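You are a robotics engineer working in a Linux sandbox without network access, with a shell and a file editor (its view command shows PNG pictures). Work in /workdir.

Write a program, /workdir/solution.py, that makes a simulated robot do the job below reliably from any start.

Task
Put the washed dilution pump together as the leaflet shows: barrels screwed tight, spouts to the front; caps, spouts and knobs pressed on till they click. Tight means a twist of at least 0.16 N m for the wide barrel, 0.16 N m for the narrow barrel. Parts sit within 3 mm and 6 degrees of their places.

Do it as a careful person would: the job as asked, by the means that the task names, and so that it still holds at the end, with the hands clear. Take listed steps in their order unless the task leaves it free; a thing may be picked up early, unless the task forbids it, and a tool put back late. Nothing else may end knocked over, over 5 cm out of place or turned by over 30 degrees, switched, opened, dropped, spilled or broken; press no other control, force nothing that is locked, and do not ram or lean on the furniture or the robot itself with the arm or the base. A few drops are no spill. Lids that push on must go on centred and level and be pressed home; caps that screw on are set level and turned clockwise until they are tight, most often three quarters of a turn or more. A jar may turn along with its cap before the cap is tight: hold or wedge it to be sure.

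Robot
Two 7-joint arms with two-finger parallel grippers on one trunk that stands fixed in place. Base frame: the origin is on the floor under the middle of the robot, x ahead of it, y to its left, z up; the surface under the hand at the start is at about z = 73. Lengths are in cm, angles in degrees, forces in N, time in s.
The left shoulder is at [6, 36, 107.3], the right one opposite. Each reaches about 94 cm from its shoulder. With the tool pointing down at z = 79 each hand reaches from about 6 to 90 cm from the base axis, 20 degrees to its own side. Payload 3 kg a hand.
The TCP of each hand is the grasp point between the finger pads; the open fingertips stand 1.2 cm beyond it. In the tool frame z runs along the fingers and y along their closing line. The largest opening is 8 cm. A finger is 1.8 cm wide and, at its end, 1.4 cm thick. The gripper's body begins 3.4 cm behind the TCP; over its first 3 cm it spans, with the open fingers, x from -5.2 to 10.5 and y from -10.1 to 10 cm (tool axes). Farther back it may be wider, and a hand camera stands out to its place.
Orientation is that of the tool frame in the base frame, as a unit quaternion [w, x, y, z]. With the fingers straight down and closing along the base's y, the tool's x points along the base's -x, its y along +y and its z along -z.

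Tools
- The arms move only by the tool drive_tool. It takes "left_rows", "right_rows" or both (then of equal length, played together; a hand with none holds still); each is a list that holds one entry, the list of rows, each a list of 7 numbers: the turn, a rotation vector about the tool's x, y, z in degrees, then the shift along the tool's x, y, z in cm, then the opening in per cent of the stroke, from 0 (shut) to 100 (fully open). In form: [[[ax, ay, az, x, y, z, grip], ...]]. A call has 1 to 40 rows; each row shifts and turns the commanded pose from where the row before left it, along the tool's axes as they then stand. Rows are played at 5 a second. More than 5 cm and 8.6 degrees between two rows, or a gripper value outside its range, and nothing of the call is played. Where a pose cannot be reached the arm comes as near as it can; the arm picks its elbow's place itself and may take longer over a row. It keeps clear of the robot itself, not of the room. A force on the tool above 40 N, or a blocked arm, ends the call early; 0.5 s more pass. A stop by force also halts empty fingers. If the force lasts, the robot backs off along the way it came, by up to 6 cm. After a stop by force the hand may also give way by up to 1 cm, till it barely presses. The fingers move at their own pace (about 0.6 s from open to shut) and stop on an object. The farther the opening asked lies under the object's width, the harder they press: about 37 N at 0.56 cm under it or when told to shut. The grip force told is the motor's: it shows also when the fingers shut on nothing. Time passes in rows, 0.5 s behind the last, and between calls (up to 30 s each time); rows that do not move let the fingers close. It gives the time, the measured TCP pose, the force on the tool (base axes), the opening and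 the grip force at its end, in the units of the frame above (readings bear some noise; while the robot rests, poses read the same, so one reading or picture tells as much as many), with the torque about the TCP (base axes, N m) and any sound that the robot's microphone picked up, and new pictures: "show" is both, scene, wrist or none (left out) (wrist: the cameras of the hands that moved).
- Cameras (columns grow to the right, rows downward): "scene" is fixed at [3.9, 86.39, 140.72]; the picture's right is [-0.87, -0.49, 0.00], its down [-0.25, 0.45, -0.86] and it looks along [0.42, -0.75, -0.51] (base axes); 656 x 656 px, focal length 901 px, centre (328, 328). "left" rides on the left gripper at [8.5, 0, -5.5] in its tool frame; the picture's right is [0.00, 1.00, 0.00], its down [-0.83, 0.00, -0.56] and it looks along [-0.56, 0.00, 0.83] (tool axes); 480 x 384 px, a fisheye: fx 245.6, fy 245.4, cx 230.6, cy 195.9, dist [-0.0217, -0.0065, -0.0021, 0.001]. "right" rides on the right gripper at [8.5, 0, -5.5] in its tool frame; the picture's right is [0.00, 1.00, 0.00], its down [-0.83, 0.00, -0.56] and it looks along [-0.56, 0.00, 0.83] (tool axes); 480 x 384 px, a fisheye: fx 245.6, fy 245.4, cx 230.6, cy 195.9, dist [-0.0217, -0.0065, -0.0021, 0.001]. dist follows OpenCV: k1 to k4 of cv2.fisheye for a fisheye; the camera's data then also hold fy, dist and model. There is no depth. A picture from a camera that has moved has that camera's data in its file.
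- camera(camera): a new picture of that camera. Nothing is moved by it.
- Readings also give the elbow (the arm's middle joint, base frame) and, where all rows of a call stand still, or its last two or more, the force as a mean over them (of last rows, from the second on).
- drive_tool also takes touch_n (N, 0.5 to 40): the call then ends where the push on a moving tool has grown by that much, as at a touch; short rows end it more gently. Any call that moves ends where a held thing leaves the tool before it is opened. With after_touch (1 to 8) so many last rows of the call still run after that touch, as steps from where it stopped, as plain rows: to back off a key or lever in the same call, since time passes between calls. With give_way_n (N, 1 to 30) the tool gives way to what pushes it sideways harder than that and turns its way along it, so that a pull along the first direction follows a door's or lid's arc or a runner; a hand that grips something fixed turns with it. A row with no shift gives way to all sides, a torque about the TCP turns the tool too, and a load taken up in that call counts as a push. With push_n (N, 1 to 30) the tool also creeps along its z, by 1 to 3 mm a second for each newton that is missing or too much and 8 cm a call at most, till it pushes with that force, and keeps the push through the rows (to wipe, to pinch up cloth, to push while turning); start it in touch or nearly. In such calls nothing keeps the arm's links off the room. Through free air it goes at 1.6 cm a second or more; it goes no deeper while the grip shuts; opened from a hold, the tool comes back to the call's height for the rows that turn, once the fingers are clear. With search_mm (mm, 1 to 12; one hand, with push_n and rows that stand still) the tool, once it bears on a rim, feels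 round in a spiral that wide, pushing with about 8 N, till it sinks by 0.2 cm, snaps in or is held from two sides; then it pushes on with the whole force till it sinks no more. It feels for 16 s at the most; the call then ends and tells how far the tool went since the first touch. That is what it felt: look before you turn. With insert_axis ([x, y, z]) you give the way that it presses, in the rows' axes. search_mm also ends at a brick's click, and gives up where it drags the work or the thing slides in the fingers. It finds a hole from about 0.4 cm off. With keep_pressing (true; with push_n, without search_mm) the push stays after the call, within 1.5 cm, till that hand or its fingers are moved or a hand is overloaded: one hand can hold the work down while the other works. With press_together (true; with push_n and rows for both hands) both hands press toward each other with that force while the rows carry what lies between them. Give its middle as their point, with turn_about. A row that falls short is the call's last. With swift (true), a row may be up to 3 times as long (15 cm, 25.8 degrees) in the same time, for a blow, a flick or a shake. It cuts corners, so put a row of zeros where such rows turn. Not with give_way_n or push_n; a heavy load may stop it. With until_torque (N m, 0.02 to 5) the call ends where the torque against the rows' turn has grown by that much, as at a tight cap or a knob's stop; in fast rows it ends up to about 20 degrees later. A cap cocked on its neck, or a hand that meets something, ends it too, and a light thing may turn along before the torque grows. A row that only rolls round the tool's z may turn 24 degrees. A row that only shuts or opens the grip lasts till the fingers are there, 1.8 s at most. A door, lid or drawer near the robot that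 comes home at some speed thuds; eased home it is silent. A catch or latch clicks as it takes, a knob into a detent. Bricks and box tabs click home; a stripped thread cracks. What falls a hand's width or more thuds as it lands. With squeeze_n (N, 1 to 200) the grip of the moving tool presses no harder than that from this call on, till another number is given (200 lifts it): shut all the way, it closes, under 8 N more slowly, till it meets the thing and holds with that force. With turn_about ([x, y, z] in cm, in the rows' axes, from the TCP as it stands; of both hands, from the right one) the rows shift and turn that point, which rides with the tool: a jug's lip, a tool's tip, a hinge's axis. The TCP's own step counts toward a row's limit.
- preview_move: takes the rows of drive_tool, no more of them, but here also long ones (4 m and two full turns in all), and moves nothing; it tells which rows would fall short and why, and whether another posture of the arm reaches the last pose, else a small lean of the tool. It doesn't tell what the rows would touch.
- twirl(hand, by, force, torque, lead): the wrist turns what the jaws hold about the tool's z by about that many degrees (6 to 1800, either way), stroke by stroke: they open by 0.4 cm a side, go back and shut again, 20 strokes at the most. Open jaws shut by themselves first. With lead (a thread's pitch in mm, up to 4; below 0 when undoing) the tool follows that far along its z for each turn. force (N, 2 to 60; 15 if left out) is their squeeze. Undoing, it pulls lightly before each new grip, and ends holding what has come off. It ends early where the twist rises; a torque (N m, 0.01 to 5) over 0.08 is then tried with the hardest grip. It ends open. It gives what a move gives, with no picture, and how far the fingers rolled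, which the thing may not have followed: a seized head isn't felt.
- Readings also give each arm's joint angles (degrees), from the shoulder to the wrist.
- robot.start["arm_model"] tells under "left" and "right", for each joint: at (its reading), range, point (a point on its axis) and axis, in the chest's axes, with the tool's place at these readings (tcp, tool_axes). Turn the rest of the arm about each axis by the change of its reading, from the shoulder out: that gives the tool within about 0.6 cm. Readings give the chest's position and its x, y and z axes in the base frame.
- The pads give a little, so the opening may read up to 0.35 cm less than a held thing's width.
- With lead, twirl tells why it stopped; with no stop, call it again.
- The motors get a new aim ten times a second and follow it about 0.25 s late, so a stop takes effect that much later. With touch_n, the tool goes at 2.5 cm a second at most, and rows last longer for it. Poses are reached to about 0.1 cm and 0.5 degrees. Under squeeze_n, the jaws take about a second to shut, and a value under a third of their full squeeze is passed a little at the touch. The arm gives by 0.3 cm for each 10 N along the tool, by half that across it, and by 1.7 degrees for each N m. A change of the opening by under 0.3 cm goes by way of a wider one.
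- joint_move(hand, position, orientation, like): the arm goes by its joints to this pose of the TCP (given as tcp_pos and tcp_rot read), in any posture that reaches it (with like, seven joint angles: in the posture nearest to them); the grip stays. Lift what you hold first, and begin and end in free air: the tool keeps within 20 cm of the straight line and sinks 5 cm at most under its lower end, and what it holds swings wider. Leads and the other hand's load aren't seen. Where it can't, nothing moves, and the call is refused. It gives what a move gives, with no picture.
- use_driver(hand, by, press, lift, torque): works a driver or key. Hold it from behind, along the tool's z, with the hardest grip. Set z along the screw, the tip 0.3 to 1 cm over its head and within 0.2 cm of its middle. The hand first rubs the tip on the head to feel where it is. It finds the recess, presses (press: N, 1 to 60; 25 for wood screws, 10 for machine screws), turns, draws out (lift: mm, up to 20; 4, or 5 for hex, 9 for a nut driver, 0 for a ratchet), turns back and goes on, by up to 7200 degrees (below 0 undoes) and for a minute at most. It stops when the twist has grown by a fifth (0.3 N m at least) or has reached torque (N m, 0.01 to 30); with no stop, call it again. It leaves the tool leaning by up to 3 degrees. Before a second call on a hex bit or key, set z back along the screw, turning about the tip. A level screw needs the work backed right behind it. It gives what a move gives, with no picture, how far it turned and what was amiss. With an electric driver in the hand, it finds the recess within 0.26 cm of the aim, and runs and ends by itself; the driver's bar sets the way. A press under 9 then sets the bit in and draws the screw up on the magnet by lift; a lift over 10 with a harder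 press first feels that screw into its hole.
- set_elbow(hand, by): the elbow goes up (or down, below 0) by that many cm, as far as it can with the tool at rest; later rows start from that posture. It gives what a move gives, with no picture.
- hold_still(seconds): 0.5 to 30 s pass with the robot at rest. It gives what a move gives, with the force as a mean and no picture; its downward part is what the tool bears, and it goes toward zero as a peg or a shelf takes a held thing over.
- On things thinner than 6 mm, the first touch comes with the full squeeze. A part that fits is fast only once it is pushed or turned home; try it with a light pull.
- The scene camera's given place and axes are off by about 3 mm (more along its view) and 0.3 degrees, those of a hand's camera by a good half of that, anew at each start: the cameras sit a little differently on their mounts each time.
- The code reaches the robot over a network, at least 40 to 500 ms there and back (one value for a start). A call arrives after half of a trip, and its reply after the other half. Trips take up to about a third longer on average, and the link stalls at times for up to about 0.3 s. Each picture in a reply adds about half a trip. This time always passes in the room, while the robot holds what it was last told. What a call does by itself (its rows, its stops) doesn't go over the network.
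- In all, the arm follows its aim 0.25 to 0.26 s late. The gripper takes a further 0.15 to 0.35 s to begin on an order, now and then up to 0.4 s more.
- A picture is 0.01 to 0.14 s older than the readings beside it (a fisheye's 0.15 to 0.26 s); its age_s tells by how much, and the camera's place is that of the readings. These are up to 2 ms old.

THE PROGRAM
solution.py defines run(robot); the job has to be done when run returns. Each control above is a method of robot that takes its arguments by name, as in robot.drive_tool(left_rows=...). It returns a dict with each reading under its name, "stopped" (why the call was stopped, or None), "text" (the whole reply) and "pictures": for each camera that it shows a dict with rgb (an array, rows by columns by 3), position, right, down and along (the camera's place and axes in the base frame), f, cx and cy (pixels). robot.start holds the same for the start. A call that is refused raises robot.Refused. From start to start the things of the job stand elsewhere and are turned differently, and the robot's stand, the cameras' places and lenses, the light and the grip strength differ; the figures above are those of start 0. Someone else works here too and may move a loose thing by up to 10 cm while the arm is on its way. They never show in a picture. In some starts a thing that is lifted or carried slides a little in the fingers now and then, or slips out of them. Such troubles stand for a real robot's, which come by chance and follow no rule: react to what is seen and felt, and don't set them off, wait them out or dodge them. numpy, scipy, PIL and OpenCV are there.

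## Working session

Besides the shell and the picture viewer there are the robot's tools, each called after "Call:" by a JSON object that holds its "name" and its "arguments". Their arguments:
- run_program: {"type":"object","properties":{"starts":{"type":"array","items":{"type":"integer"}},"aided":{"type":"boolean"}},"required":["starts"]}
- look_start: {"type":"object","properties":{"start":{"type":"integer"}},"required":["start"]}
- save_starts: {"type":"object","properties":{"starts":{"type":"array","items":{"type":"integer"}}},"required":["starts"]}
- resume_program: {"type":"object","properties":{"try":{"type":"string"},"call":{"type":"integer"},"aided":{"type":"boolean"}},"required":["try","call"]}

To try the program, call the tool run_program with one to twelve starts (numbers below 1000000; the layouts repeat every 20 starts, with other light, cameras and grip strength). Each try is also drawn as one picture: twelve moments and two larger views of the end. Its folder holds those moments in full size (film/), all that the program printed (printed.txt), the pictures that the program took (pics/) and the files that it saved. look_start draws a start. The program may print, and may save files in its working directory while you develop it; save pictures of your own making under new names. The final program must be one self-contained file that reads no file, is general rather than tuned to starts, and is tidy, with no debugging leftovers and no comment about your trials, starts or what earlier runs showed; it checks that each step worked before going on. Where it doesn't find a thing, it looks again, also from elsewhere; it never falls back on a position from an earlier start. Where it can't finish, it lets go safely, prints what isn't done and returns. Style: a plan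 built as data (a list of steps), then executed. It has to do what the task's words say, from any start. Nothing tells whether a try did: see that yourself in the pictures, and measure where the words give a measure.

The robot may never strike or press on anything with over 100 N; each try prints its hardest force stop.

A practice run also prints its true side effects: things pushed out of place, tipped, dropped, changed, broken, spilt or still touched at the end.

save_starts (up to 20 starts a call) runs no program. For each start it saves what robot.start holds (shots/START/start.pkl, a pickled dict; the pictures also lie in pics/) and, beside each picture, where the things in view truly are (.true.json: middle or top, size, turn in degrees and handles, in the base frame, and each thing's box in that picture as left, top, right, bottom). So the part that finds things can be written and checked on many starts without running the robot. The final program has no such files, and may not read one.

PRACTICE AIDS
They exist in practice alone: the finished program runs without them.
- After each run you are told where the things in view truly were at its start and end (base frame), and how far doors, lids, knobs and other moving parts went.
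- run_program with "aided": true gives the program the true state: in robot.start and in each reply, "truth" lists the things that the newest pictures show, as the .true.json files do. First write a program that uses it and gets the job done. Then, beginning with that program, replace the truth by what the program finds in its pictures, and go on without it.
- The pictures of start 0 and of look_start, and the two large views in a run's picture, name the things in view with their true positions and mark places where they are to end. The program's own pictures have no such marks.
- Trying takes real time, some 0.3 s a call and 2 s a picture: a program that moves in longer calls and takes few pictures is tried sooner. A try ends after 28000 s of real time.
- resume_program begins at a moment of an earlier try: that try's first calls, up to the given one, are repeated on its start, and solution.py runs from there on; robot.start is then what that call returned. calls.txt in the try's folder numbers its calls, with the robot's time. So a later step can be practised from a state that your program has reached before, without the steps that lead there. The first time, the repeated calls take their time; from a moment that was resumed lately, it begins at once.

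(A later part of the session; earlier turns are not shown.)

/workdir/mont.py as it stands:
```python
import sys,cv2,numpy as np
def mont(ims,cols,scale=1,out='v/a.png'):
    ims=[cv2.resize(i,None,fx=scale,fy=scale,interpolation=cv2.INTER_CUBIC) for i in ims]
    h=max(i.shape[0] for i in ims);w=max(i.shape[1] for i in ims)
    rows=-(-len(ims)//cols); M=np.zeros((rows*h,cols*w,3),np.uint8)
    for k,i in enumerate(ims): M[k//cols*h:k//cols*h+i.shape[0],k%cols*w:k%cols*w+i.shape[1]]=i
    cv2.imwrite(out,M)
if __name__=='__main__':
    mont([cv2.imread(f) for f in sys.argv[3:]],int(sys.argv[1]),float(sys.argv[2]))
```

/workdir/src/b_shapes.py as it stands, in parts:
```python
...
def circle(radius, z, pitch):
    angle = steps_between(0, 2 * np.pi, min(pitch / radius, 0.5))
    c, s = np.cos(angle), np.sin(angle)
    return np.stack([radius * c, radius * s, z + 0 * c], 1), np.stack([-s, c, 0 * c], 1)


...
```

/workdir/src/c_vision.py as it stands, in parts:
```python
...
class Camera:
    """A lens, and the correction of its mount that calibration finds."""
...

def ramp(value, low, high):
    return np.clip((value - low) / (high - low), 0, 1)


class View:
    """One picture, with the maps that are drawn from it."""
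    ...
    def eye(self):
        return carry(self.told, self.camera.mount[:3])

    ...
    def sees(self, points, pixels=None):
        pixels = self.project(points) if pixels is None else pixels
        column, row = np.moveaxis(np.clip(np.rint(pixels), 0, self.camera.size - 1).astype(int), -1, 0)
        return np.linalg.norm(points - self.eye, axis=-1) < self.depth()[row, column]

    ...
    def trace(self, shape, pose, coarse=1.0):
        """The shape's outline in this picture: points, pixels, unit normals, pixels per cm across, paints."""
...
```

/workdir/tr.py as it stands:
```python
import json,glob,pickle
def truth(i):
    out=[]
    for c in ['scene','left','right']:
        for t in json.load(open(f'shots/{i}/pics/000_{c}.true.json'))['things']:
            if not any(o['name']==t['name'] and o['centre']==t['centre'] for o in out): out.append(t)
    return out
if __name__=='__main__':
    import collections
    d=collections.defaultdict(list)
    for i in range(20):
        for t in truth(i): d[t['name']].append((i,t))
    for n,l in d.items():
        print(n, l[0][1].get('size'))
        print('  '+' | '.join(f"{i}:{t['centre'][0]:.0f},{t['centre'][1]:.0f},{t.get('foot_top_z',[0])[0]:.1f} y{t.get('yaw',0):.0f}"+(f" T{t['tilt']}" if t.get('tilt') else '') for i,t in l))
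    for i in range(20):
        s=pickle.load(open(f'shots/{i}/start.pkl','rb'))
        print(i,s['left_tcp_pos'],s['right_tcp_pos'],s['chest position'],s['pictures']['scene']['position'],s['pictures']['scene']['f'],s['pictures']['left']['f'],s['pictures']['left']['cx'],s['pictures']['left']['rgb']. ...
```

```bash
cd /workdir && cat > src/a_geometry.py <<'EOF'
import functools
import itertools
from dataclasses import dataclass, field

import cv2
import numpy as np
from scipy import ndimage
from scipy.spatial.transform import Rotation


# ----------------------------------------------------------------------------- poses (4 x 4, cm, degrees)

X, Y, Z = np.eye(3)


def length(v):
    return np.linalg.norm(v, axis=-1)


def unit(v):
    v = np.asarray(v, float)
    return v / (length(v)[..., None] + 1e-12)


def turn(axis, degrees=1.0):
    vector = np.asarray(axis, float) * np.asarray(degrees, float)[..., None]
    return Rotation.from_rotvec(vector.reshape(-1, 3), degrees=True).as_matrix().reshape(vector.shape + (3,))


def turn_vector(rot):
    return Rotation.from_matrix(rot).as_rotvec(degrees=True)


def angle_between(a, b):
    return np.degrees(np.arccos(np.clip(np.sum(unit(a) * unit(b), -1), -1, 1)))


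def swing(a, b):
    """The smallest rotation that takes direction a to direction b."""
    return turn(unit(np.cross(a, np.asarray(b) + (1e-7, 2e-7, 0))), angle_between(a, b))


def bearing(degrees):
    radians = np.radians(degrees)
    return np.stack([np.cos(radians), np.sin(radians), 0 * radians], -1)


def heading(v):
    return np.degrees(np.arctan2(v[..., 1], v[..., 0]))


def wrap(degrees):
    return (degrees + 180) % 360 - 180


def pose_of(position=(0, 0, 0), rot=np.eye(3)):
    position = np.asarray(position, float)
    pose = np.zeros(np.broadcast_shapes(position.shape[:-1], rot.shape[:-2]) + (4, 4))
    pose[..., :3, :3], pose[..., :3, 3], pose[..., 3, 3] = rot, position, 1
    return pose


def inverse(pose):
    back = np.swapaxes(pose[..., :3, :3], -1, -2)
    return pose_of(-(back @ pose[..., :3, 3:])[..., 0], back)


def carry(pose, points):
    """Points moved by a pose, or by each of several poses."""
    points = np.asarray(points, float)
    origin = pose[..., :3, 3]
    return points @ np.swapaxes(pose[..., :3, :3], -1, -2) + (origin[..., None, :] if points.ndim > 1 else origin)


def shifted(pose, by):
    return pose_of(pose[..., :3, 3] + by, pose[..., :3, :3])


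def turned(pose, rot, about):
    return pose_of(about + rot @ (pose[:3, 3] - about), rot @ pose[:3, :3])


def tilt_of(pose):
    return angle_between(pose[..., :3, 2], Z)


def steps_between(a, b, pitch):
    """Middles of equal steps of about this pitch from a to b."""
    count = max(1, round(abs(b - a) / pitch))
    return a + (np.arange(count) + 0.5) / count * (b - a)


def grid(*axes):
    return np.stack(np.meshgrid(*axes, indexing="ij"), -1).reshape(-1, len(axes))


def ramp(value, low, high):
    return np.clip((value - low) / (high - low), 0, 1)

EOF
python3 - <<'EOF'
import re
s=open('/workdir/src/c_vision.py').read()
s=s.replace('''def ramp(value, low, high):
    return np.clip((value - low) / (high - low), 0, 1)


''','')
open('/workdir/src/c_vision.py','w').write(s)
EOF
cat > src/f_robot.py <<'EOF'

# ----------------------------------------------------------------------------- arms and hands

DOWN = np.diag([-1.0, 1.0, -1.0])
STROKE = 8.0


class Trouble(Exception):
    """A step did not go as planned."""


class Arm:
    """The arm's own geometry, to judge which tool poses it reaches at ease."""
    EASY = np.array([0.0, 25.0, 0.0, 100.0, 0.0, 55.0, 0.0])

    def __init__(self, model, chest):
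        self.at = np.array(model["at"], float)
        self.low, self.high = np.array(model["range"], float).T
        self.points, self.axes = carry(chest, model["point"]), np.array(model["axis"]) @ chest[:3, :3].T
        self.tool = chest @ pose_of(model["tcp"], np.array(model["tool_axes"], float).T)
        self.hand = np.sign(self.axes[0, 2])
        self.mid_yaw = self.yaw(self.tool, 0) + self.hand * (self.at[6] - (self.low[6] + self.high[6]) / 2)

    def yaw(self, tools, middle=None):
        """The tool's turn about its own axis, counted from the arm's direction and within the wrist's range."""
        middle = self.mid_yaw if middle is None else middle
        upright = swing(tools[..., :3, 2], -Z) @ tools[..., :3, :3]
        return middle + wrap(heading(-upright[..., 0]) - heading(tools[..., :3, 3] - self.points[0]) - middle)

    def tool_at(self, positions, pointing, yaws):
        return pose_of(positions, swing(-Z, pointing) @ turn(Z, yaws + heading(positions - self.points[0])) @ DOWN)

    def forward(self, joints):
        moved, points, axes = np.eye(4) + np.zeros((len(joints), 4, 4)), [], []
        for point, axis, change in zip(self.points, self.axes, (joints - self.at).T):
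            points.append(carry(moved, point))
            axes.append(moved[:, :3, :3] @ axis)
            rot = turn(axis, change)
            moved = moved @ pose_of(point - rot @ point, rot)
        return moved @ self.tool, np.stack(points, 1), np.stack(axes, 1)

    def posture(self, tools):
        """For each tool pose: how strained the arm is there (over 50: out of reach), and its joints' places."""
        joints = np.tile(self.EASY, (len(tools), 1))
        joints[:, 0] = self.hand * heading(tools[:, :3, 3] - self.points[0])
        joints[:, 6] = (self.low[6] + self.high[6]) / 2 - self.hand * (self.yaw(tools) - self.mid_yaw)
        for settling in np.linspace(1, -0.5, 24).clip(0):
            reached, points, axes = self.forward(joints)
            miss = np.hstack([tools[:, :3, 3] - reached[:, :3, 3],
                              0.4 * turn_vector(tools[:, :3, :3] @ np.swapaxes(reached[:, :3, :3], 1, 2))])
            slope = np.concatenate([np.radians(np.cross(axes, reached[:, None, :3, 3] - points)), 0.4 * axes], 2)
            wish = 0.4 * (joints.clip(self.low + 20, self.high - 20) - joints)
            wish[:, 2] -= 0.15 * settling * joints[:, 2]
            left = miss - np.einsum("nj,njk->nk", settling * wish, slope)
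            pull = np.linalg.solve(np.swapaxes(slope, 1, 2) @ slope + 0.002 * np.eye(6), left[..., None])
            step = settling * wish + (slope @ pull)[..., 0]
            step *= 25 / np.abs(step).max(1, keepdims=True).clip(25)
            joints = (joints + step).clip(self.low + 3, self.high - 3)
        cramped = ramp(np.minimum(joints - self.low, self.high - joints), 25, 3) ** 2
        crooked = ramp(np.abs(joints[:, 2]), 25, 90) + ramp(np.abs(joints[:, 4]), 45, 120) + ramp(joints[:, 5], 15, -10)
        stretched = ramp(joints[:, 3], 55, 30) ** 2
        return 100 * ramp(length(miss), 0.05, 0.3) + 4 * cramped.sum(1) + 2 * crooked + 5 * stretched, points


class Link:
    """The robot's calls, with the newest readings and the cameras."""

    def __init__(self, robot):
        self.robot, self.reading, self.cameras = robot, dict(robot.start), {}
        chest = pose_of(self.reading["chest position"], np.array(self.reading["chest axes"], float).T)
        self.hands = [Hand(self, side, Arm(self.reading["arm_model"][side], chest)) for side in ("left", "right")]

    def call(self, control, **arguments):
        try:
            reply = getattr(self.robot, control)(**arguments)
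        except self.robot.Refused as refusal:
            raise Trouble(f"{control} was refused: {refusal}") from refusal
        self.reading.update({key: value for key, value in reply.items() if value is not None})
        return reply

    def views(self, reply):
        found = []
        for name, picture in (reply.get("pictures") or {}).items():
            camera = self.cameras.setdefault(name, Camera(picture))
            carriers = [(hand.pose, hand.opening) for hand in self.hands if hand.side == name]
            found.append(View(camera, picture, *itertools.chain(*carriers)))
        return found

    def drive(self, paths, rest=2, **options):
        """Moves hands along paths of tool poses, together, and lets them come to rest."""
        count = max(len(path) for path in paths.values()) + rest
        rows = {hand: hand.rows(path, count) for hand, path in paths.items()}
        calls = -(-count // 40)
        for call, chunk in enumerate(np.array_split(np.arange(count), calls), 1):
            given = {key: value for key, value in options.items() if key != "show" or call == calls}
            reply = self.call("drive_tool", **{f"{hand.side}_rows": [rows[hand][chunk].tolist()] for hand in rows}, **given)
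            if reply.get("stopped"):
                break
        return reply


class Hand:
    def __init__(self, link, side, arm):
        self.link, self.side, self.arm = link, side, arm
        self.grip = 100.0

    def read(self, name):
        return np.array(self.link.reading[f"{self.side}_{name}"], float)

    @property
    def pose(self):
        return pose_of(self.read("tcp_pos"), Rotation.from_quat(np.roll(self.read("tcp_rot"), -1)).as_matrix())

    @property
    def opening(self):
        return float(self.read("opening"))

    def rows(self, path, count=0):
        poses = np.concatenate([self.pose[None], path, np.repeat(path[-1:], max(0, count - len(path)), 0)])
        steps = inverse(poses[:-1]) @ poses[1:]
        return np.column_stack([turn_vector(steps[:, :3, :3]), steps[:, :3, 3], np.full(len(steps), self.grip)])

    def line(self, start, end, pitch=4.0, degrees=7.5):
        """Tool poses from start to end, turning the way that the wrist's range allows."""
        ends = np.stack([start, end])
        yaws = self.arm.yaw(ends)
        if np.abs(turn_vector(start[:3, :3].T @ end[:3, :3])).max() < 20 and abs(yaws[1] - yaws[0]) > 180:
            yaws[1] = yaws[0] + wrap(yaws[1] - yaws[0])
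        for count in itertools.count(max(1, int(np.ceil(length(end[:3, 3] - start[:3, 3]) / pitch)))):
            share = np.linspace(0, 1, count + 1)
            between = [np.multiply.outer(1 - share, a) + np.multiply.outer(share, b)
                       for a, b in (ends[:, :3, 3], ends[:, :3, 2], yaws)]
            poses = self.arm.tool_at(*between)
            if length(turn_vector(np.swapaxes(poses[:-1, :3, :3], 1, 2) @ poses[1:, :3, :3])).max() <= degrees:
                return poses[1:]

    def path(self, corners, pitch=4.0, degrees=7.5):
        corners = [self.pose, *corners]
        return np.concatenate([self.line(a, b, pitch, degrees) for a, b in zip(corners, corners[1:])])

    def go(self, *corners, pitch=4.0, **options):
        return self.link.drive({self: self.path(corners, pitch)}, **options)

    def shift(self, by, **options):
        return self.go(shifted(self.pose, by), **options)

    def stay(self, rows=1, **options):
        return self.link.drive({self: self.pose[None]}, rest=rows - 1, **options)

    def open_to(self, width, **options):
        self.grip = float(np.clip(100 * width / STROKE, 0, 100))
        return self.stay(**options)

    def settle(self, target, within=0.06, tries=3):
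        """Trims the tool's place, by its readings, till it is at the target."""
        for _ in range(tries):
            if length(target[:3, 3] - self.pose[:3, 3]) < within:
                break
            self.go(target, pitch=0.5)
        return length(target[:3, 3] - self.pose[:3, 3])

    def picture(self):
        return self.link.views(self.link.call("camera", camera=self.side))[0]

    def reaches(self, corners):
        """Asks the robot whether it can follow straight lines through these tool poses."""
        rows = self.rows(self.path(corners, 15, 30))
        reply = self.link.call("preview_move", **{f"{self.side}_rows": [rows[:40].tolist()]})
        return "fall short" not in reply["text"]

EOF
cat > dev/lib.py <<'EOF'
import glob, pickle, sys, time, os
for _f in sorted(glob.glob('/workdir/src/[a-y]_*.py')): exec(compile(open(_f).read(),_f,'exec'))
np.set_printoptions(precision=2,suppress=True,linewidth=170)
def rundir(run): return sorted(glob.glob(f'/workdir/runs/{run}*'))[0]
def load(run): return pickle.load(open(rundir(run)+'/shots.pkl','rb'))
def tool_of(r,h):
    q=r[h+'_tcp_rot']; return pose_of(r[h+'_tcp_pos'],Rotation.from_quat([*q[1:],q[0]]).as_matrix())
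def views_of(S,cams=None,names=('left','right')):
    cams={} if cams is None else cams; out=[]
    for r in S:
        for n,p in r['pictures'].items():
            if n in names:
                c=cams.setdefault(n,Camera(p)); v=View(c,p) if n=='scene' else View(c,p,tool_of(r,n),r[n+'_opening']); v.name=n; v.truth=r.get('truth'); v.clock=r.get('clock'); out.append(v)
    return out
def draw(view,items,size=400,half=None,gamma=.75,dots=True):
    """crop around the first item, with outlines"""
    tr=[view.trace(s,p) for s,p in items]
    px=tr[0][1]; c=(px.min(0)+px.max(0))/2; half=half or (px.max(0)-px.min(0)).max()*.62+4; k=size/(2*half)
    M=np.array([[k,0,size/2-k*c[0]],[0,k,size/2-k*c[1]]])
    im=cv2.warpAffine(view.pixels[...,::-1].copy(),M,(size,size),flags=cv2.INTER_CUBIC); im=(255*(im/255.)**gamma).astype(np.uint8)
    for t in tr if dots else []:
        for u,pt,s in zip(t[1],t[4],view.sees(t[0],t[1])):
            q=M@[*u,1]
            if s and np.abs(q).max()<1e4: cv2.circle(im,(int(q[0]*16),int(q[1]*16)),18,(0,255,0) if pt else (255,0,255),-1,cv2.LINE_AA,4)
    return im
sys.path.insert(0,'/workdir')
from mont import mont
from tr import truth as start_truth

class Spy:
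    """records the robot's replies for offline work"""
    def __init__(s,robot,verbose=False):
        s._r=robot; s.start=robot.start; s.Refused=robot.Refused; s.shots=[robot.start]; s.last=dict(robot.start); s.verbose=verbose; s.truth={}; s.calls=open('spy.txt','w',buffering=1); s.n=0; s.t0=time.time(); s.note(robot.start)
    def note(s,r):
        seen={}
        for t in r.get('truth') or []:
            k=seen.get(t['name'],0); seen[t['name']]=k+1; s.truth[t['name']+('2' if k else '')]=t
    def __getattr__(s,name):
        f=getattr(s._r,name)
        def call(**k):
            s.n+=1
            try: r=f(**k)
            except s.Refused as e:
                print(s.n,name,'REFUSED',e,file=s.calls); raise
            s.last.update({a:b for a,b in r.items() if b is not None}); s.note(r)
            if r.get('pictures'): s.shots.append(dict(s.last,pictures=r['pictures'],truth=r.get('truth')))
            hs=[h for h in('left','right') if h+'_rows' in k or k.get('hand')==h]
            extra=[l for l in r['text'].split('\n') if l and not l.startswith(('clock','left','right','chest','stops so'))]
            o={a:(len(b[0]) if a.endswith('_rows') else b) for a,b in k.items() if a not in('hand',)}
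            L=s.last
            line=f"{s.n} t{L['clock']} [{time.time()-s.t0:.0f}] {name} {o} "+' '.join(f"{h[0]} {L[h+'_tcp_pos']} F{L[h+'_ft_force']} T{L[h+'_ft_torque']} o{L[h+'_opening']} g{L[h+'_grip_force']}" for h in hs if name!='preview_move')+' '+' | '.join(extra)
            print(line,file=s.calls)
            return r
        return call
    def say(s,*a): print('##',*a,file=s.calls)
    def save(s): pickle.dump(s.shots,open('shots.pkl','wb'))
EOF
cat > t.py <<'EOF'
import sys; sys.path.insert(0,'dev')
from lib import *
class R: start=pickle.load(open('shots/0/start.pkl','rb'))
L=Link(R)
for h in L.hands:
    print(h.side,h.arm.mid_yaw,h.arm.yaw(h.pose))
    S=load('006')+load('008')
    q=np.array([r[h.side+'_joint angles'] for r in S]); T=np.array([tool_of(r,h.side) for r in S])
    F,P,A=h.arm.forward(q); print('fk err',length(F[:,:3,3]-T[:,:3,3]).max())
    t=time.time(); c,P=h.arm.posture(T); print(time.time()-t,c)
h=L.hands[1]
for tilt,hd in((0,0),(45,0),(45,90),(45,-90),(45,180),(70,90),(70,-90)):
    print('tilt',tilt,hd)
    for yaw in (0,90,180):
        pos=np.array([[x,-10,75] for x in range(25,100,5)],float)
        T=pose_of(pos,swing(-Z,-Z*np.cos(np.radians(tilt))+bearing(hd)*np.sin(np.radians(tilt)))@turn(Z,yaw)@DOWN)
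        print(yaw,h.arm.posture(T)[0].round(1))
T=np.repeat(T,60,0); t=time.time(); h.arm.posture(T); print(len(T),time.time()-t)
EOF
python3 t.py
```

```text
left -44.15022110523279 15.249782559350564
fk err 0.12986966686658669
0.029995203018188477 [0.   0.35 0.35 0.   0.   0.   0.   0.   0.   0.62 0.64 0.   0.   0.03 0.03 0.   0.   0.   0.   0.   0.   0.31 0.3  0.61 0.6  1.36 1.36 1.36 1.36 1.36 1.36 1.38 1.38
 1.39 1.39 1.39 1.39 1.39 1.39 1.39 1.39 1.39 1.39 1.39 1.39 0.   0.   0.   0.   0.   0.   0.   0.92 0.95 0.   0.   0.   0.04 0.04 0.04 0.04 0.04 0.04 0.04 0.04 0.04]
right 44.215769308040194 -19.716306176772946
fk err 0.13678144760511815
0.028214693069458008 [0.   1.34 1.34 1.34 1.34 1.34 1.34 1.34 1.34 1.34 1.34 1.34 1.34 1.34 1.34 1.34 1.34 1.34 1.34 1.34 1.34 1.34 1.34 1.34 1.34 0.   0.   0.   0.   0.   0.   0.   0.
 0.   0.   0.   0.   0.   0.   0.   0.   0.   0.   0.   0.   0.   1.21 1.21 1.21 0.08 0.08 0.08 0.08 0.08 0.09 1.35 1.35 0.   0.81 0.   0.23 0.   0.   0.   3.49 0.  ]
tilt 0 0
0 [  3.8   2.3   1.1   0.6   0.2   0.    0.    0.    0.    0.    0.    0.3 108.8 107.2 101. ]
90 [  3.8   2.3   1.1   0.6   0.2   0.    0.    0.    0.    0.    0.    0.3 108.8 107.2 101. ]
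180 [  3.8   2.3   1.1   0.6   0.2   0.    0.    0.    0.    0.    0.    0.3 108.8 107.2 101. ]
tilt 45 0
0 [106.5 106.3 106.  107.8 106.9 106.8 106.7   6.1   5.    3.8   2.8   2.2   1.4   3.2 109.7]
90 [  2.4   2.2   2.8 107.4 106.9 106.8 106.7   6.1   5.    3.8   2.8   2.2   1.4   3.2 109.7]
180 [  2.4   2.2   2.5 107.4 106.9 106.8 106.7   6.1   5.    3.8   2.8   2.2   1.4   3.2 109.7]
tilt 45 90
0 [  3.    2.3   2.1   2.    1.7   1.3   0.9   0.6   0.3   0.    0.    0.  107.4 113.2 113.2]
90 [  3.2   2.3   2.1   2.    1.7   1.3   0.9   0.6   0.3   0.    0.    0.  107.4 113.2 113.2]
180 [107.5 106.5 105.9 105.6  67.4   6.    5.2   4.6   4.4   4.1   2.8   1.5 107.5 113.2 113.2]
tilt 45 -90
0 [  0.    0.    0.    0.    0.    0.    0.    0.    0.    0.  106.6 109.8 104.3 101.2 100.8]
90 [  0.    0.    0.    0.    0.    0.    0.    0.    0.    0.  106.6 109.8 104.3 101.2 100.8]
180 [  0.    0.    0.    0.    0.    0.    0.    0.    0.    0.  106.6 109.8 104.3 101.2 100.8]
tilt 45 180
0 [  0.    0.    0.    0.    0.    0.    0.    0.  106.1 102.5 101.6 100.4 100.2 100.2 100.2]
90 [  0.    0.    0.    0.    0.    0.    0.    0.  106.1 102.5 101.6 100.4 100.2 100.2 100.2]
180 [  0.    0.    0.    0.    0.    0.    0.    0.  106.1 102.5 101.6 100.4 100.2 100.2 100.2]
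tilt 70 90
0 [  2.8   1.9   1.6   1.4   1.3   1.2   1.1   0.9   0.8   0.6   0.4   0.8 106.1 111.6 113.1]
90 [  4.2   2.4   1.6   1.4   1.3   1.2   1.1   0.9   0.8   0.6   0.4   0.8 106.1 111.6 113.1]
180 [107.5 106.4 105.8 105.6 105.3 105.4 106.3  97.7  80.6 106.1 105.8 105.6 109.4 113.  114.2]
tilt 70 -90
0 [  0.    0.    0.    0.    0.    0.    0.    0.    1.3 110.4 112.1 113.3 113.3 104.5 102.4]
90 [  0.    0.    0.    0.    0.    0.    0.    0.    1.3 110.4 112.1 113.3 113.3 104.5 102.4]
180 [  0.    0.    0.    0.    0.    0.    0.    0.    1.3 110.4 112.1 113.3 113.3 104.5 102.4]
900 0.20590877532958984
```

```bash
cd /workdir && cat > solution.py <<'EOF'
import sys; sys.path.insert(0,'/workdir/dev')
from lib import *
def run(robot):
    spy=Spy(robot); L=Link(spy); left,right=L.hands
    L.drive({h:h.path([shifted(h.pose,Z*(106-h.pose[2,3]))]) for h in L.hands},rest=0)
    def at(x,y,yaw,tilt):
        R=turn(Z,yaw)@DOWN@turn(Y,tilt); p=np.array([x,y,0.])-R@(8.5,0,-5.5); p[2]=105
        return pose_of(p,R)
    for x,yl,yr,yaw,tilt in((34,38,-8,0,15),(34,14,-32,0,15),(56,14,-32,0,15),(56,38,-8,0,15),(78,38,-8,170,25),(78,14,-32,170,25)):
        L.drive({left:left.path([at(x,yl,-yaw,tilt)]),right:right.path([at(x,yr,yaw,tilt)])},show='wrist')
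    spy.camera(camera='scene')
    spy.save()
EOF
```

```text
(no output)
```

Call:
{"name": "run_program", "arguments": {"starts": [0,2,8,18], "aided": true}}

```text
start 0: the program ran to its end; ended at 22 s after 8 calls; force stops 0; side effects: none; picture: runs/010_start0/film.png
truly, at the start (base frame, cm): large valve ball middle [28.8, 16.4, 73.9], turned -174.0 degrees; blue valve cage middle [41.3, 9.0, 74.3], turned 38.0 degrees; wide plunger middle [34.2, 4.6, 77.7], turned -109.0 degrees; small valve ball middle [65.4, -14.4, 74.4], turned 41.0 degrees; orange valve cage middle [77.5, 8.5, 74.3], turned -55.0 degrees; narrow plunger middle [67.7, -18.0, 78.5], turned 176.0 degrees; handle bar middle [71.7, -24.3, 75.2], turned 176.0 degrees; wide barrel middle [59.5, 14.8, 78.0], turned -106.0 degrees; blue barrel cap middle [70.0, 16.5, 73.6], turned -97.0 degrees; spout middle [60.0, 26.3, 77.2], turned 180.0 degrees; red knob middle [55.2, 41.9, 73.9], turned 101.0 degrees; narrow barrel middle [76.2, -18.6, 78.0], turned 176.0 degrees; orange barrel cap middle [69.8, 1.2, 74.4], turned 45.0 degrees; spout middle [77.8, -10.1, 77.2], turned 176.0 degrees; red knob middle [69.0, -5.1, 74.7], turned 109.0 degrees; white spray button middle [51.2, -35.5, 83.9], slid to -0.0 (shut 0.0, open 0.5)
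truly, at the end (base frame, cm): large valve ball middle [28.8, 16.4, 73.9], turned -174.0 degrees; blue valve cage middle [41.3, 9.0, 74.3], turned 38.0 degrees; wide plunger middle [34.2, 4.6, 77.7], turned -109.0 degrees; small valve ball middle [65.4, -14.4, 74.4], turned 41.0 degrees; orange valve cage middle [77.5, 8.5, 74.3], turned -55.0 degrees; narrow plunger middle [67.7, -18.0, 78.5], turned 176.0 degrees; handle bar middle [71.7, -24.3, 75.2], turned 176.0 degrees; wide barrel middle [59.5, 14.8, 78.0], turned -106.0 degrees; blue barrel cap middle [70.0, 16.5, 73.6], turned -97.0 degrees; spout middle [60.0, 26.3, 77.2], turned 180.0 degrees; red knob middle [55.2, 41.9, 73.9], turned 101.0 degrees; narrow barrel middle [76.2, -18.6, 78.0], turned 176.0 degrees; orange barrel cap middle [69.8, 1.2, 74.4], turned 45.0 degrees; spout middle [77.8, -10.1, 77.2], turned 176.0 degrees; red knob middle [69.0, -5.1, 74.7], turned 109.0 degrees; flip lid of the solution bottle middle [74.4, -38.9, 89.3], turned to -0.0 degrees (shut 0.0, open 150.0)
truly, parts that move: white spray button slides from 0 (shut) to 5 (open) mm: -0 at the start, -0 to -0 on the way, -0 at the end; blue spray button slides from 0 (shut) to 5 (open) mm: -0 at the start, -0 to -0 on the way, -0 at the end; flip lid of the solution bottle turns from 0 (shut) to 150 (open) degrees: -0 at the start, -0 to -0 on the way, -0 at the end; green spray button slides from 0 (shut) to 5 (open) mm: -0 at the start, -0 to -0 on the way, -0 at the end

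start 2: the program ran to its end; ended at 19 s after 8 calls; force stops 0; side effects: none; picture: runs/010_start2/film.png
truly, at the start (base frame, cm): large valve ball middle [62.6, 17.2, 74.7], turned 125.0 degrees; blue valve cage middle [75.7, 13.8, 74.3], turned -31.0 degrees; wide plunger middle [48.7, 21.8, 78.0], turned -20.0 degrees; small valve ball middle [67.5, 9.5, 73.6], turned -168.0 degrees; orange valve cage middle [73.4, 22.7, 74.3], turned 80.0 degrees; narrow plunger middle [73.0, -13.8, 78.5], turned 180.0 degrees; handle bar middle [77.5, -19.8, 75.2], turned 180.0 degrees; wide barrel middle [64.0, 22.7, 78.0], turned 180.0 degrees; blue barrel cap middle [45.4, 40.7, 73.6], turned -37.0 degrees; spout middle [65.0, 31.3, 77.2], turned 180.0 degrees; red knob middle [46.6, 28.6, 73.9], turned 36.0 degrees; narrow barrel middle [81.5, -13.8, 78.0], turned 180.0 degrees; orange barrel cap middle [59.6, -23.6, 73.6], turned 134.0 degrees; spout middle [82.5, -5.2, 77.2], turned 180.0 degrees; red knob middle [74.5, -9.0, 74.7], turned -9.0 degrees; purple spray button middle [68.9, -32.3, 83.7], slid to -0.0 (shut 0.0, open 0.5)
truly, at the end (base frame, cm): large valve ball middle [62.6, 17.2, 74.7], turned 125.0 degrees; blue valve cage middle [75.7, 13.8, 74.3], turned -31.0 degrees; wide plunger middle [48.7, 21.8, 78.0], turned -20.0 degrees; orange valve cage middle [73.4, 22.7, 74.3], turned 80.0 degrees; narrow plunger middle [73.0, -13.8, 78.5], turned 180.0 degrees; handle bar middle [77.5, -19.8, 75.2], turned 180.0 degrees; wide barrel middle [64.0, 22.7, 78.0], turned 180.0 degrees; blue barrel cap middle [45.4, 40.7, 73.6], turned -37.0 degrees; spout middle [65.0, 31.3, 77.2], turned 180.0 degrees; red knob middle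 [46.6, 28.6, 73.9], turned 36.0 degrees; narrow barrel middle [81.5, -13.8, 78.0], turned 180.0 degrees; orange barrel cap middle [59.6, -23.6, 73.6], turned 134.0 degrees; spout middle [82.5, -5.2, 77.2], turned 180.0 degrees; red knob middle [74.5, -9.0, 74.7], turned -9.0 degrees; flip lid of the solution bottle middle [79.4, -33.9, 89.3], turned to -0.0 degrees (shut 0.0, open 150.0); teal cap middle [79.4, -33.9, 88.3], turned 160.0 degrees
truly, parts that move: purple spray button slides from 0 (shut) to 5 (open) mm: -0 at the start, -0 to -0 on the way, -0 at the end; blue spray button slides from 0 (shut) to 5 (open) mm: -0 at the start, -0 to -0 on the way, -0 at the end; white spray button slides from 0 (shut) to 5 (open) mm: -0 at the start, -0 to -0 on the way, -0 at the end; pink spray button slides from 0 (shut) to 5 (open) mm: -0 at the start, -0 to -0 on the way, -0 at the end; green spray button slides from 0 (shut) to 5 (open) mm: -0 at the start, -0 to -0 on the way, -0 at the end; flip lid of the solution bottle turns from 0 (shut) to 150 (open) degrees: -0 at the start, -0 to -0 on the way, -0 at the end

start 8: the program ran to its end; ended at 20 s after 8 calls; force stops 0; side effects: none; picture: runs/010_start8/film.png
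truly, at the start (base frame, cm): large valve ball middle [80.6, 7.8, 73.9], turned 149.0 degrees; blue valve cage middle [49.3, 40.8, 74.3], turned -84.0 degrees; wide plunger middle [59.6, 37.8, 78.5], turned -108.0 degrees; small valve ball middle [68.2, 0.5, 74.4], turned 29.0 degrees; orange valve cage middle [64.4, -31.5, 74.3], turned 123.0 degrees; narrow plunger middle [68.0, -18.8, 78.5], turned 180.0 degrees; handle bar middle [72.5, -24.8, 75.2], turned 180.0 degrees; wide barrel middle [62.5, 10.6, 78.0], turned 40.0 degrees; blue barrel cap middle [52.1, 28.0, 74.4], turned 119.0 degrees; spout middle [60.1, 26.3, 77.2], turned -174.0 degrees; red knob middle [49.4, 9.9, 74.7], turned -121.0 degrees; narrow barrel middle [76.5, -18.8, 78.0], turned 180.0 degrees; orange barrel cap middle [63.1, -8.8, 74.4], turned -69.0 degrees; spout middle [77.5, -10.2, 77.2], turned 180.0 degrees; red knob middle [81.1, -20.2, 74.7], turned 105.0 degrees; purple spray button middle [63.9, -37.3, 83.7], slid to -0.0 (shut 0.0, open 0.5)
truly, at the end (base frame, cm): large valve ball middle [80.6, 7.8, 73.9], turned 149.0 degrees; blue valve cage middle [49.3, 40.8, 74.3], turned -84.0 degrees; wide plunger middle [59.6, 37.8, 78.5], turned -108.0 degrees; small valve ball middle [68.2, 0.5, 74.4], turned 29.0 degrees; orange valve cage middle [64.4, -31.5, 74.3], turned 123.0 degrees; narrow plunger middle [68.0, -18.8, 78.5], turned 180.0 degrees; handle bar middle [72.5, -24.8, 75.2], turned 180.0 degrees; wide barrel middle [62.5, 10.6, 78.0], turned 40.0 degrees; blue barrel cap middle [52.1, 28.0, 74.4], turned 119.0 degrees; spout middle [60.1, 26.3, 77.2], turned -174.0 degrees; red knob middle [49.4, 9.9, 74.7], turned -121.0 degrees; narrow barrel middle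 [76.5, -18.8, 78.0], turned 180.0 degrees; orange barrel cap middle [63.1, -8.8, 74.4], turned -69.0 degrees; spout middle [77.5, -10.2, 77.2], turned 180.0 degrees; red knob middle [81.1, -20.2, 74.7], turned 105.0 degrees; flip lid of the solution bottle middle [74.4, -38.9, 89.3], turned to -0.0 degrees (shut 0.0, open 150.0)
truly, parts that move: purple spray button slides from 0 (shut) to 5 (open) mm: -0 at the start, -0 to -0 on the way, -0 at the end; flip lid of the solution bottle turns from 0 (shut) to 150 (open) degrees: -0 at the start, -0 to -0 on the way, -0 at the end; blue spray button slides from 0 (shut) to 5 (open) mm: -0 at the start, -0 to -0 on the way, -0 at the end; white spray button slides from 0 (shut) to 5 (open) mm: -0 at the start, -0 to -0 on the way, -0 at the end; green spray button slides from 0 (shut) to 5 (open) mm: -0 at the start, -0 to -0 on the way, -0 at the end

start 18: the program ran to its end; ended at 22 s after 8 calls; force stops 0; side effects: none; picture: runs/010_start18/film.png
truly, at the start (base frame, cm): large valve ball middle [67.5, -5.9, 73.9], turned -137.0 degrees; blue valve cage middle [85.1, -4.7, 75.1], turned 95.0 degrees; wide plunger middle [86.0, -35.7, 78.0], turned 23.0 degrees; small valve ball middle [58.4, -6.3, 73.6], turned -105.0 degrees; orange valve cage middle [62.5, -1.4, 74.3], turned -177.0 degrees; narrow plunger middle [67.0, 23.8, 78.5], turned 0.0 degrees; handle bar middle [62.5, 29.8, 75.2], turned 0.0 degrees; wide barrel middle [74.8, -10.8, 78.0], turned 43.0 degrees; blue barrel cap middle [74.2, -29.1, 74.4], turned 103.0 degrees; spout middle [75.0, -21.3, 77.2], turned 0.0 degrees; red knob middle [73.4, 1.6, 73.9], turned 36.0 degrees; narrow barrel middle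 [59.2, 25.0, 78.0], turned 102.0 degrees; orange barrel cap middle [55.7, 1.0, 73.6], turned 180.0 degrees; spout middle [57.5, 15.2, 77.2], turned 0.0 degrees; red knob middle [73.9, 5.0, 74.2], turned 136.0 degrees; flip lid of the solution bottle middle [60.6, 43.8, 89.3], turned to -0.0 degrees (shut 0.0, open 150.0)
truly, at the end (base frame, cm): large valve ball middle [67.5, -5.9, 73.9], turned -137.0 degrees; blue valve cage middle [85.1, -4.7, 75.1], turned 95.0 degrees; wide plunger middle [86.0, -35.7, 78.0], turned 23.0 degrees; small valve ball middle [58.4, -6.3, 73.6], turned -105.0 degrees; orange valve cage middle [62.5, -1.4, 74.3], turned -177.0 degrees; narrow plunger middle [67.0, 23.8, 78.5], turned 0.0 degrees; handle bar middle [62.5, 29.8, 75.2], turned 0.0 degrees; wide barrel middle [74.8, -10.8, 78.0], turned 43.0 degrees; blue barrel cap middle [74.2, -29.1, 74.4], turned 103.0 degrees; spout middle [75.0, -21.3, 77.2], turned 0.0 degrees; red knob middle [73.4, 1.6, 73.9], turned 36.0 degrees; narrow barrel middle [59.2, 25.0, 78.0], turned 102.0 degrees; orange barrel cap middle [55.7, 1.0, 73.6], turned 180.0 degrees; spout middle [57.5, 15.2, 77.2], turned 0.0 degrees; red knob middle [73.9, 5.0, 74.2], turned 136.0 degrees; green spray button middle [72.0, -42.0, 83.9], slid to -0.0 (shut 0.0, open 0.5)
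truly, parts that move: flip lid of the solution bottle turns from 0 (shut) to 150 (open) degrees: -0 at the start, -0 to -0 on the way, -0 at the end; green spray button slides from 0 (shut) to 5 (open) mm: -0 at the start, -0 to -0 on the way, -0 at the end
```

```bash
cd /workdir; ls runs; cat runs/01*_start18/spy.txt; ls -l --time-style=full-iso runs/01*/spy.txt
```

```text
002_start18
003_start0
004_start0
005_start0
006_start0
007_start0
008_start0
009_start0
010_start0
010_start18
010_start2
010_start8
1 t0.9 [1] drive_tool {'left_rows': 1, 'right_rows': 1} l [56.7, 30.76, 105.88] F[0.3, 0.9, 1.1] T[0.05, -0.01, -0.02] o8.02 g0.1 r [53.27, -20.83, 106.02] F[-0.7, 0.0, 0.2] T[0.04, 0.0, -0.01] o7.99 g0.0 
2 t3.2 [4] drive_tool {'left_rows': 7, 'right_rows': 7, 'show': 'wrist'} l [40.85, 38.23, 105.17] F[-0.9, 0.5, 0.2] T[-0.04, -0.03, 0.0] o8.02 g0.1 r [40.99, -7.96, 105.08] F[-0.1, -0.2, 0.4] T[0.02, -0.03, 0.0] o7.99 g0.0 
3 t6.2 [8] drive_tool {'left_rows': 9, 'right_rows': 9, 'show': 'wrist'} l [40.76, 13.81, 104.84] F[0.3, 0.0, -0.4] T[0.0, 0.01, 0.0] o8.02 g0.1 r [40.39, -32.1, 105.01] F[0.2, -0.4, 0.5] T[0.0, -0.02, -0.03] o7.99 g0.0 
4 t8.9 [12] drive_tool {'left_rows': 8, 'right_rows': 8, 'show': 'wrist'} l [62.8, 14.06, 105.27] F[0.4, -0.4, 0.1] T[0.01, 0.0, 0.0] o8.02 g0.0 r [63.11, -32.1, 104.97] F[-0.6, 0.4, -0.1] T[0.0, -0.02, 0.01] o7.99 g0.1 
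5 t11.9 [15] drive_tool {'left_rows': 9, 'right_rows': 9, 'show': 'wrist'} l [62.89, 37.9, 104.76] F[0.4, -0.2, 0.3] T[-0.02, -0.01, -0.03] o8.02 g0.1 r [62.68, -7.94, 105.0] F[-0.1, -0.6, -0.3] T[-0.02, 0.0, -0.02] o7.99 g0.1 
6 t18.3 [21] drive_tool {'left_rows': 26, 'right_rows': 26, 'show': 'wrist'} l [72.67, 37.27, 104.94] F[0.3, -0.3, -0.9] T[0.03, 0.05, 0.01] o8.02 g0.1 r [72.77, -7.09, 105.06] F[-0.5, -0.7, -0.3] T[-0.02, 0.02, 0.0] o7.99 g0.1 
7 t21.3 [24] drive_tool {'left_rows': 9, 'right_rows': 9, 'show': 'wrist'} l [72.51, 13.08, 105.25] F[0.1, 0.9, -0.6] T[0.01, -0.01, -0.02] o8.02 g0.0 r [72.65, -31.41, 105.17] F[0.7, 0.5, 0.2] T[0.02, -0.01, 0.03] o7.99 g0.0 
8 t21.3 [26] camera {'camera': 'scene'}  taken
-rw-r--r-- 1 agent agent 1604 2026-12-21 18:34:48.039011211 +0000 runs/010_start0/spy.txt
-rw-r--r-- 1 agent agent 1603 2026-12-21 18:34:46.419011211 +0000 runs/010_start18/spy.txt
-rw-r--r-- 1 agent agent 1603 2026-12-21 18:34:46.385848479 +0000 runs/010_start2/spy.txt
-rw-r--r-- 1 agent agent 1604 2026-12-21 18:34:47.755011211 +0000 runs/010_start8/spy.txt
```

```bash
cd /workdir && cat > t.py <<'EOF'
import sys; sys.path.insert(0,'dev')
from lib import *
vs=views_of(load('010_start18'))[2:]
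mont([v.pixels[...,::-1] for v in vs],4,1,'v/a.png')
vs=views_of(load('010_start8'))[2:]
mont([v.pixels[...,::-1] for v in vs],4,1,'v/b.png')
EOF
python3 t.py
```

```text
(no output)
```

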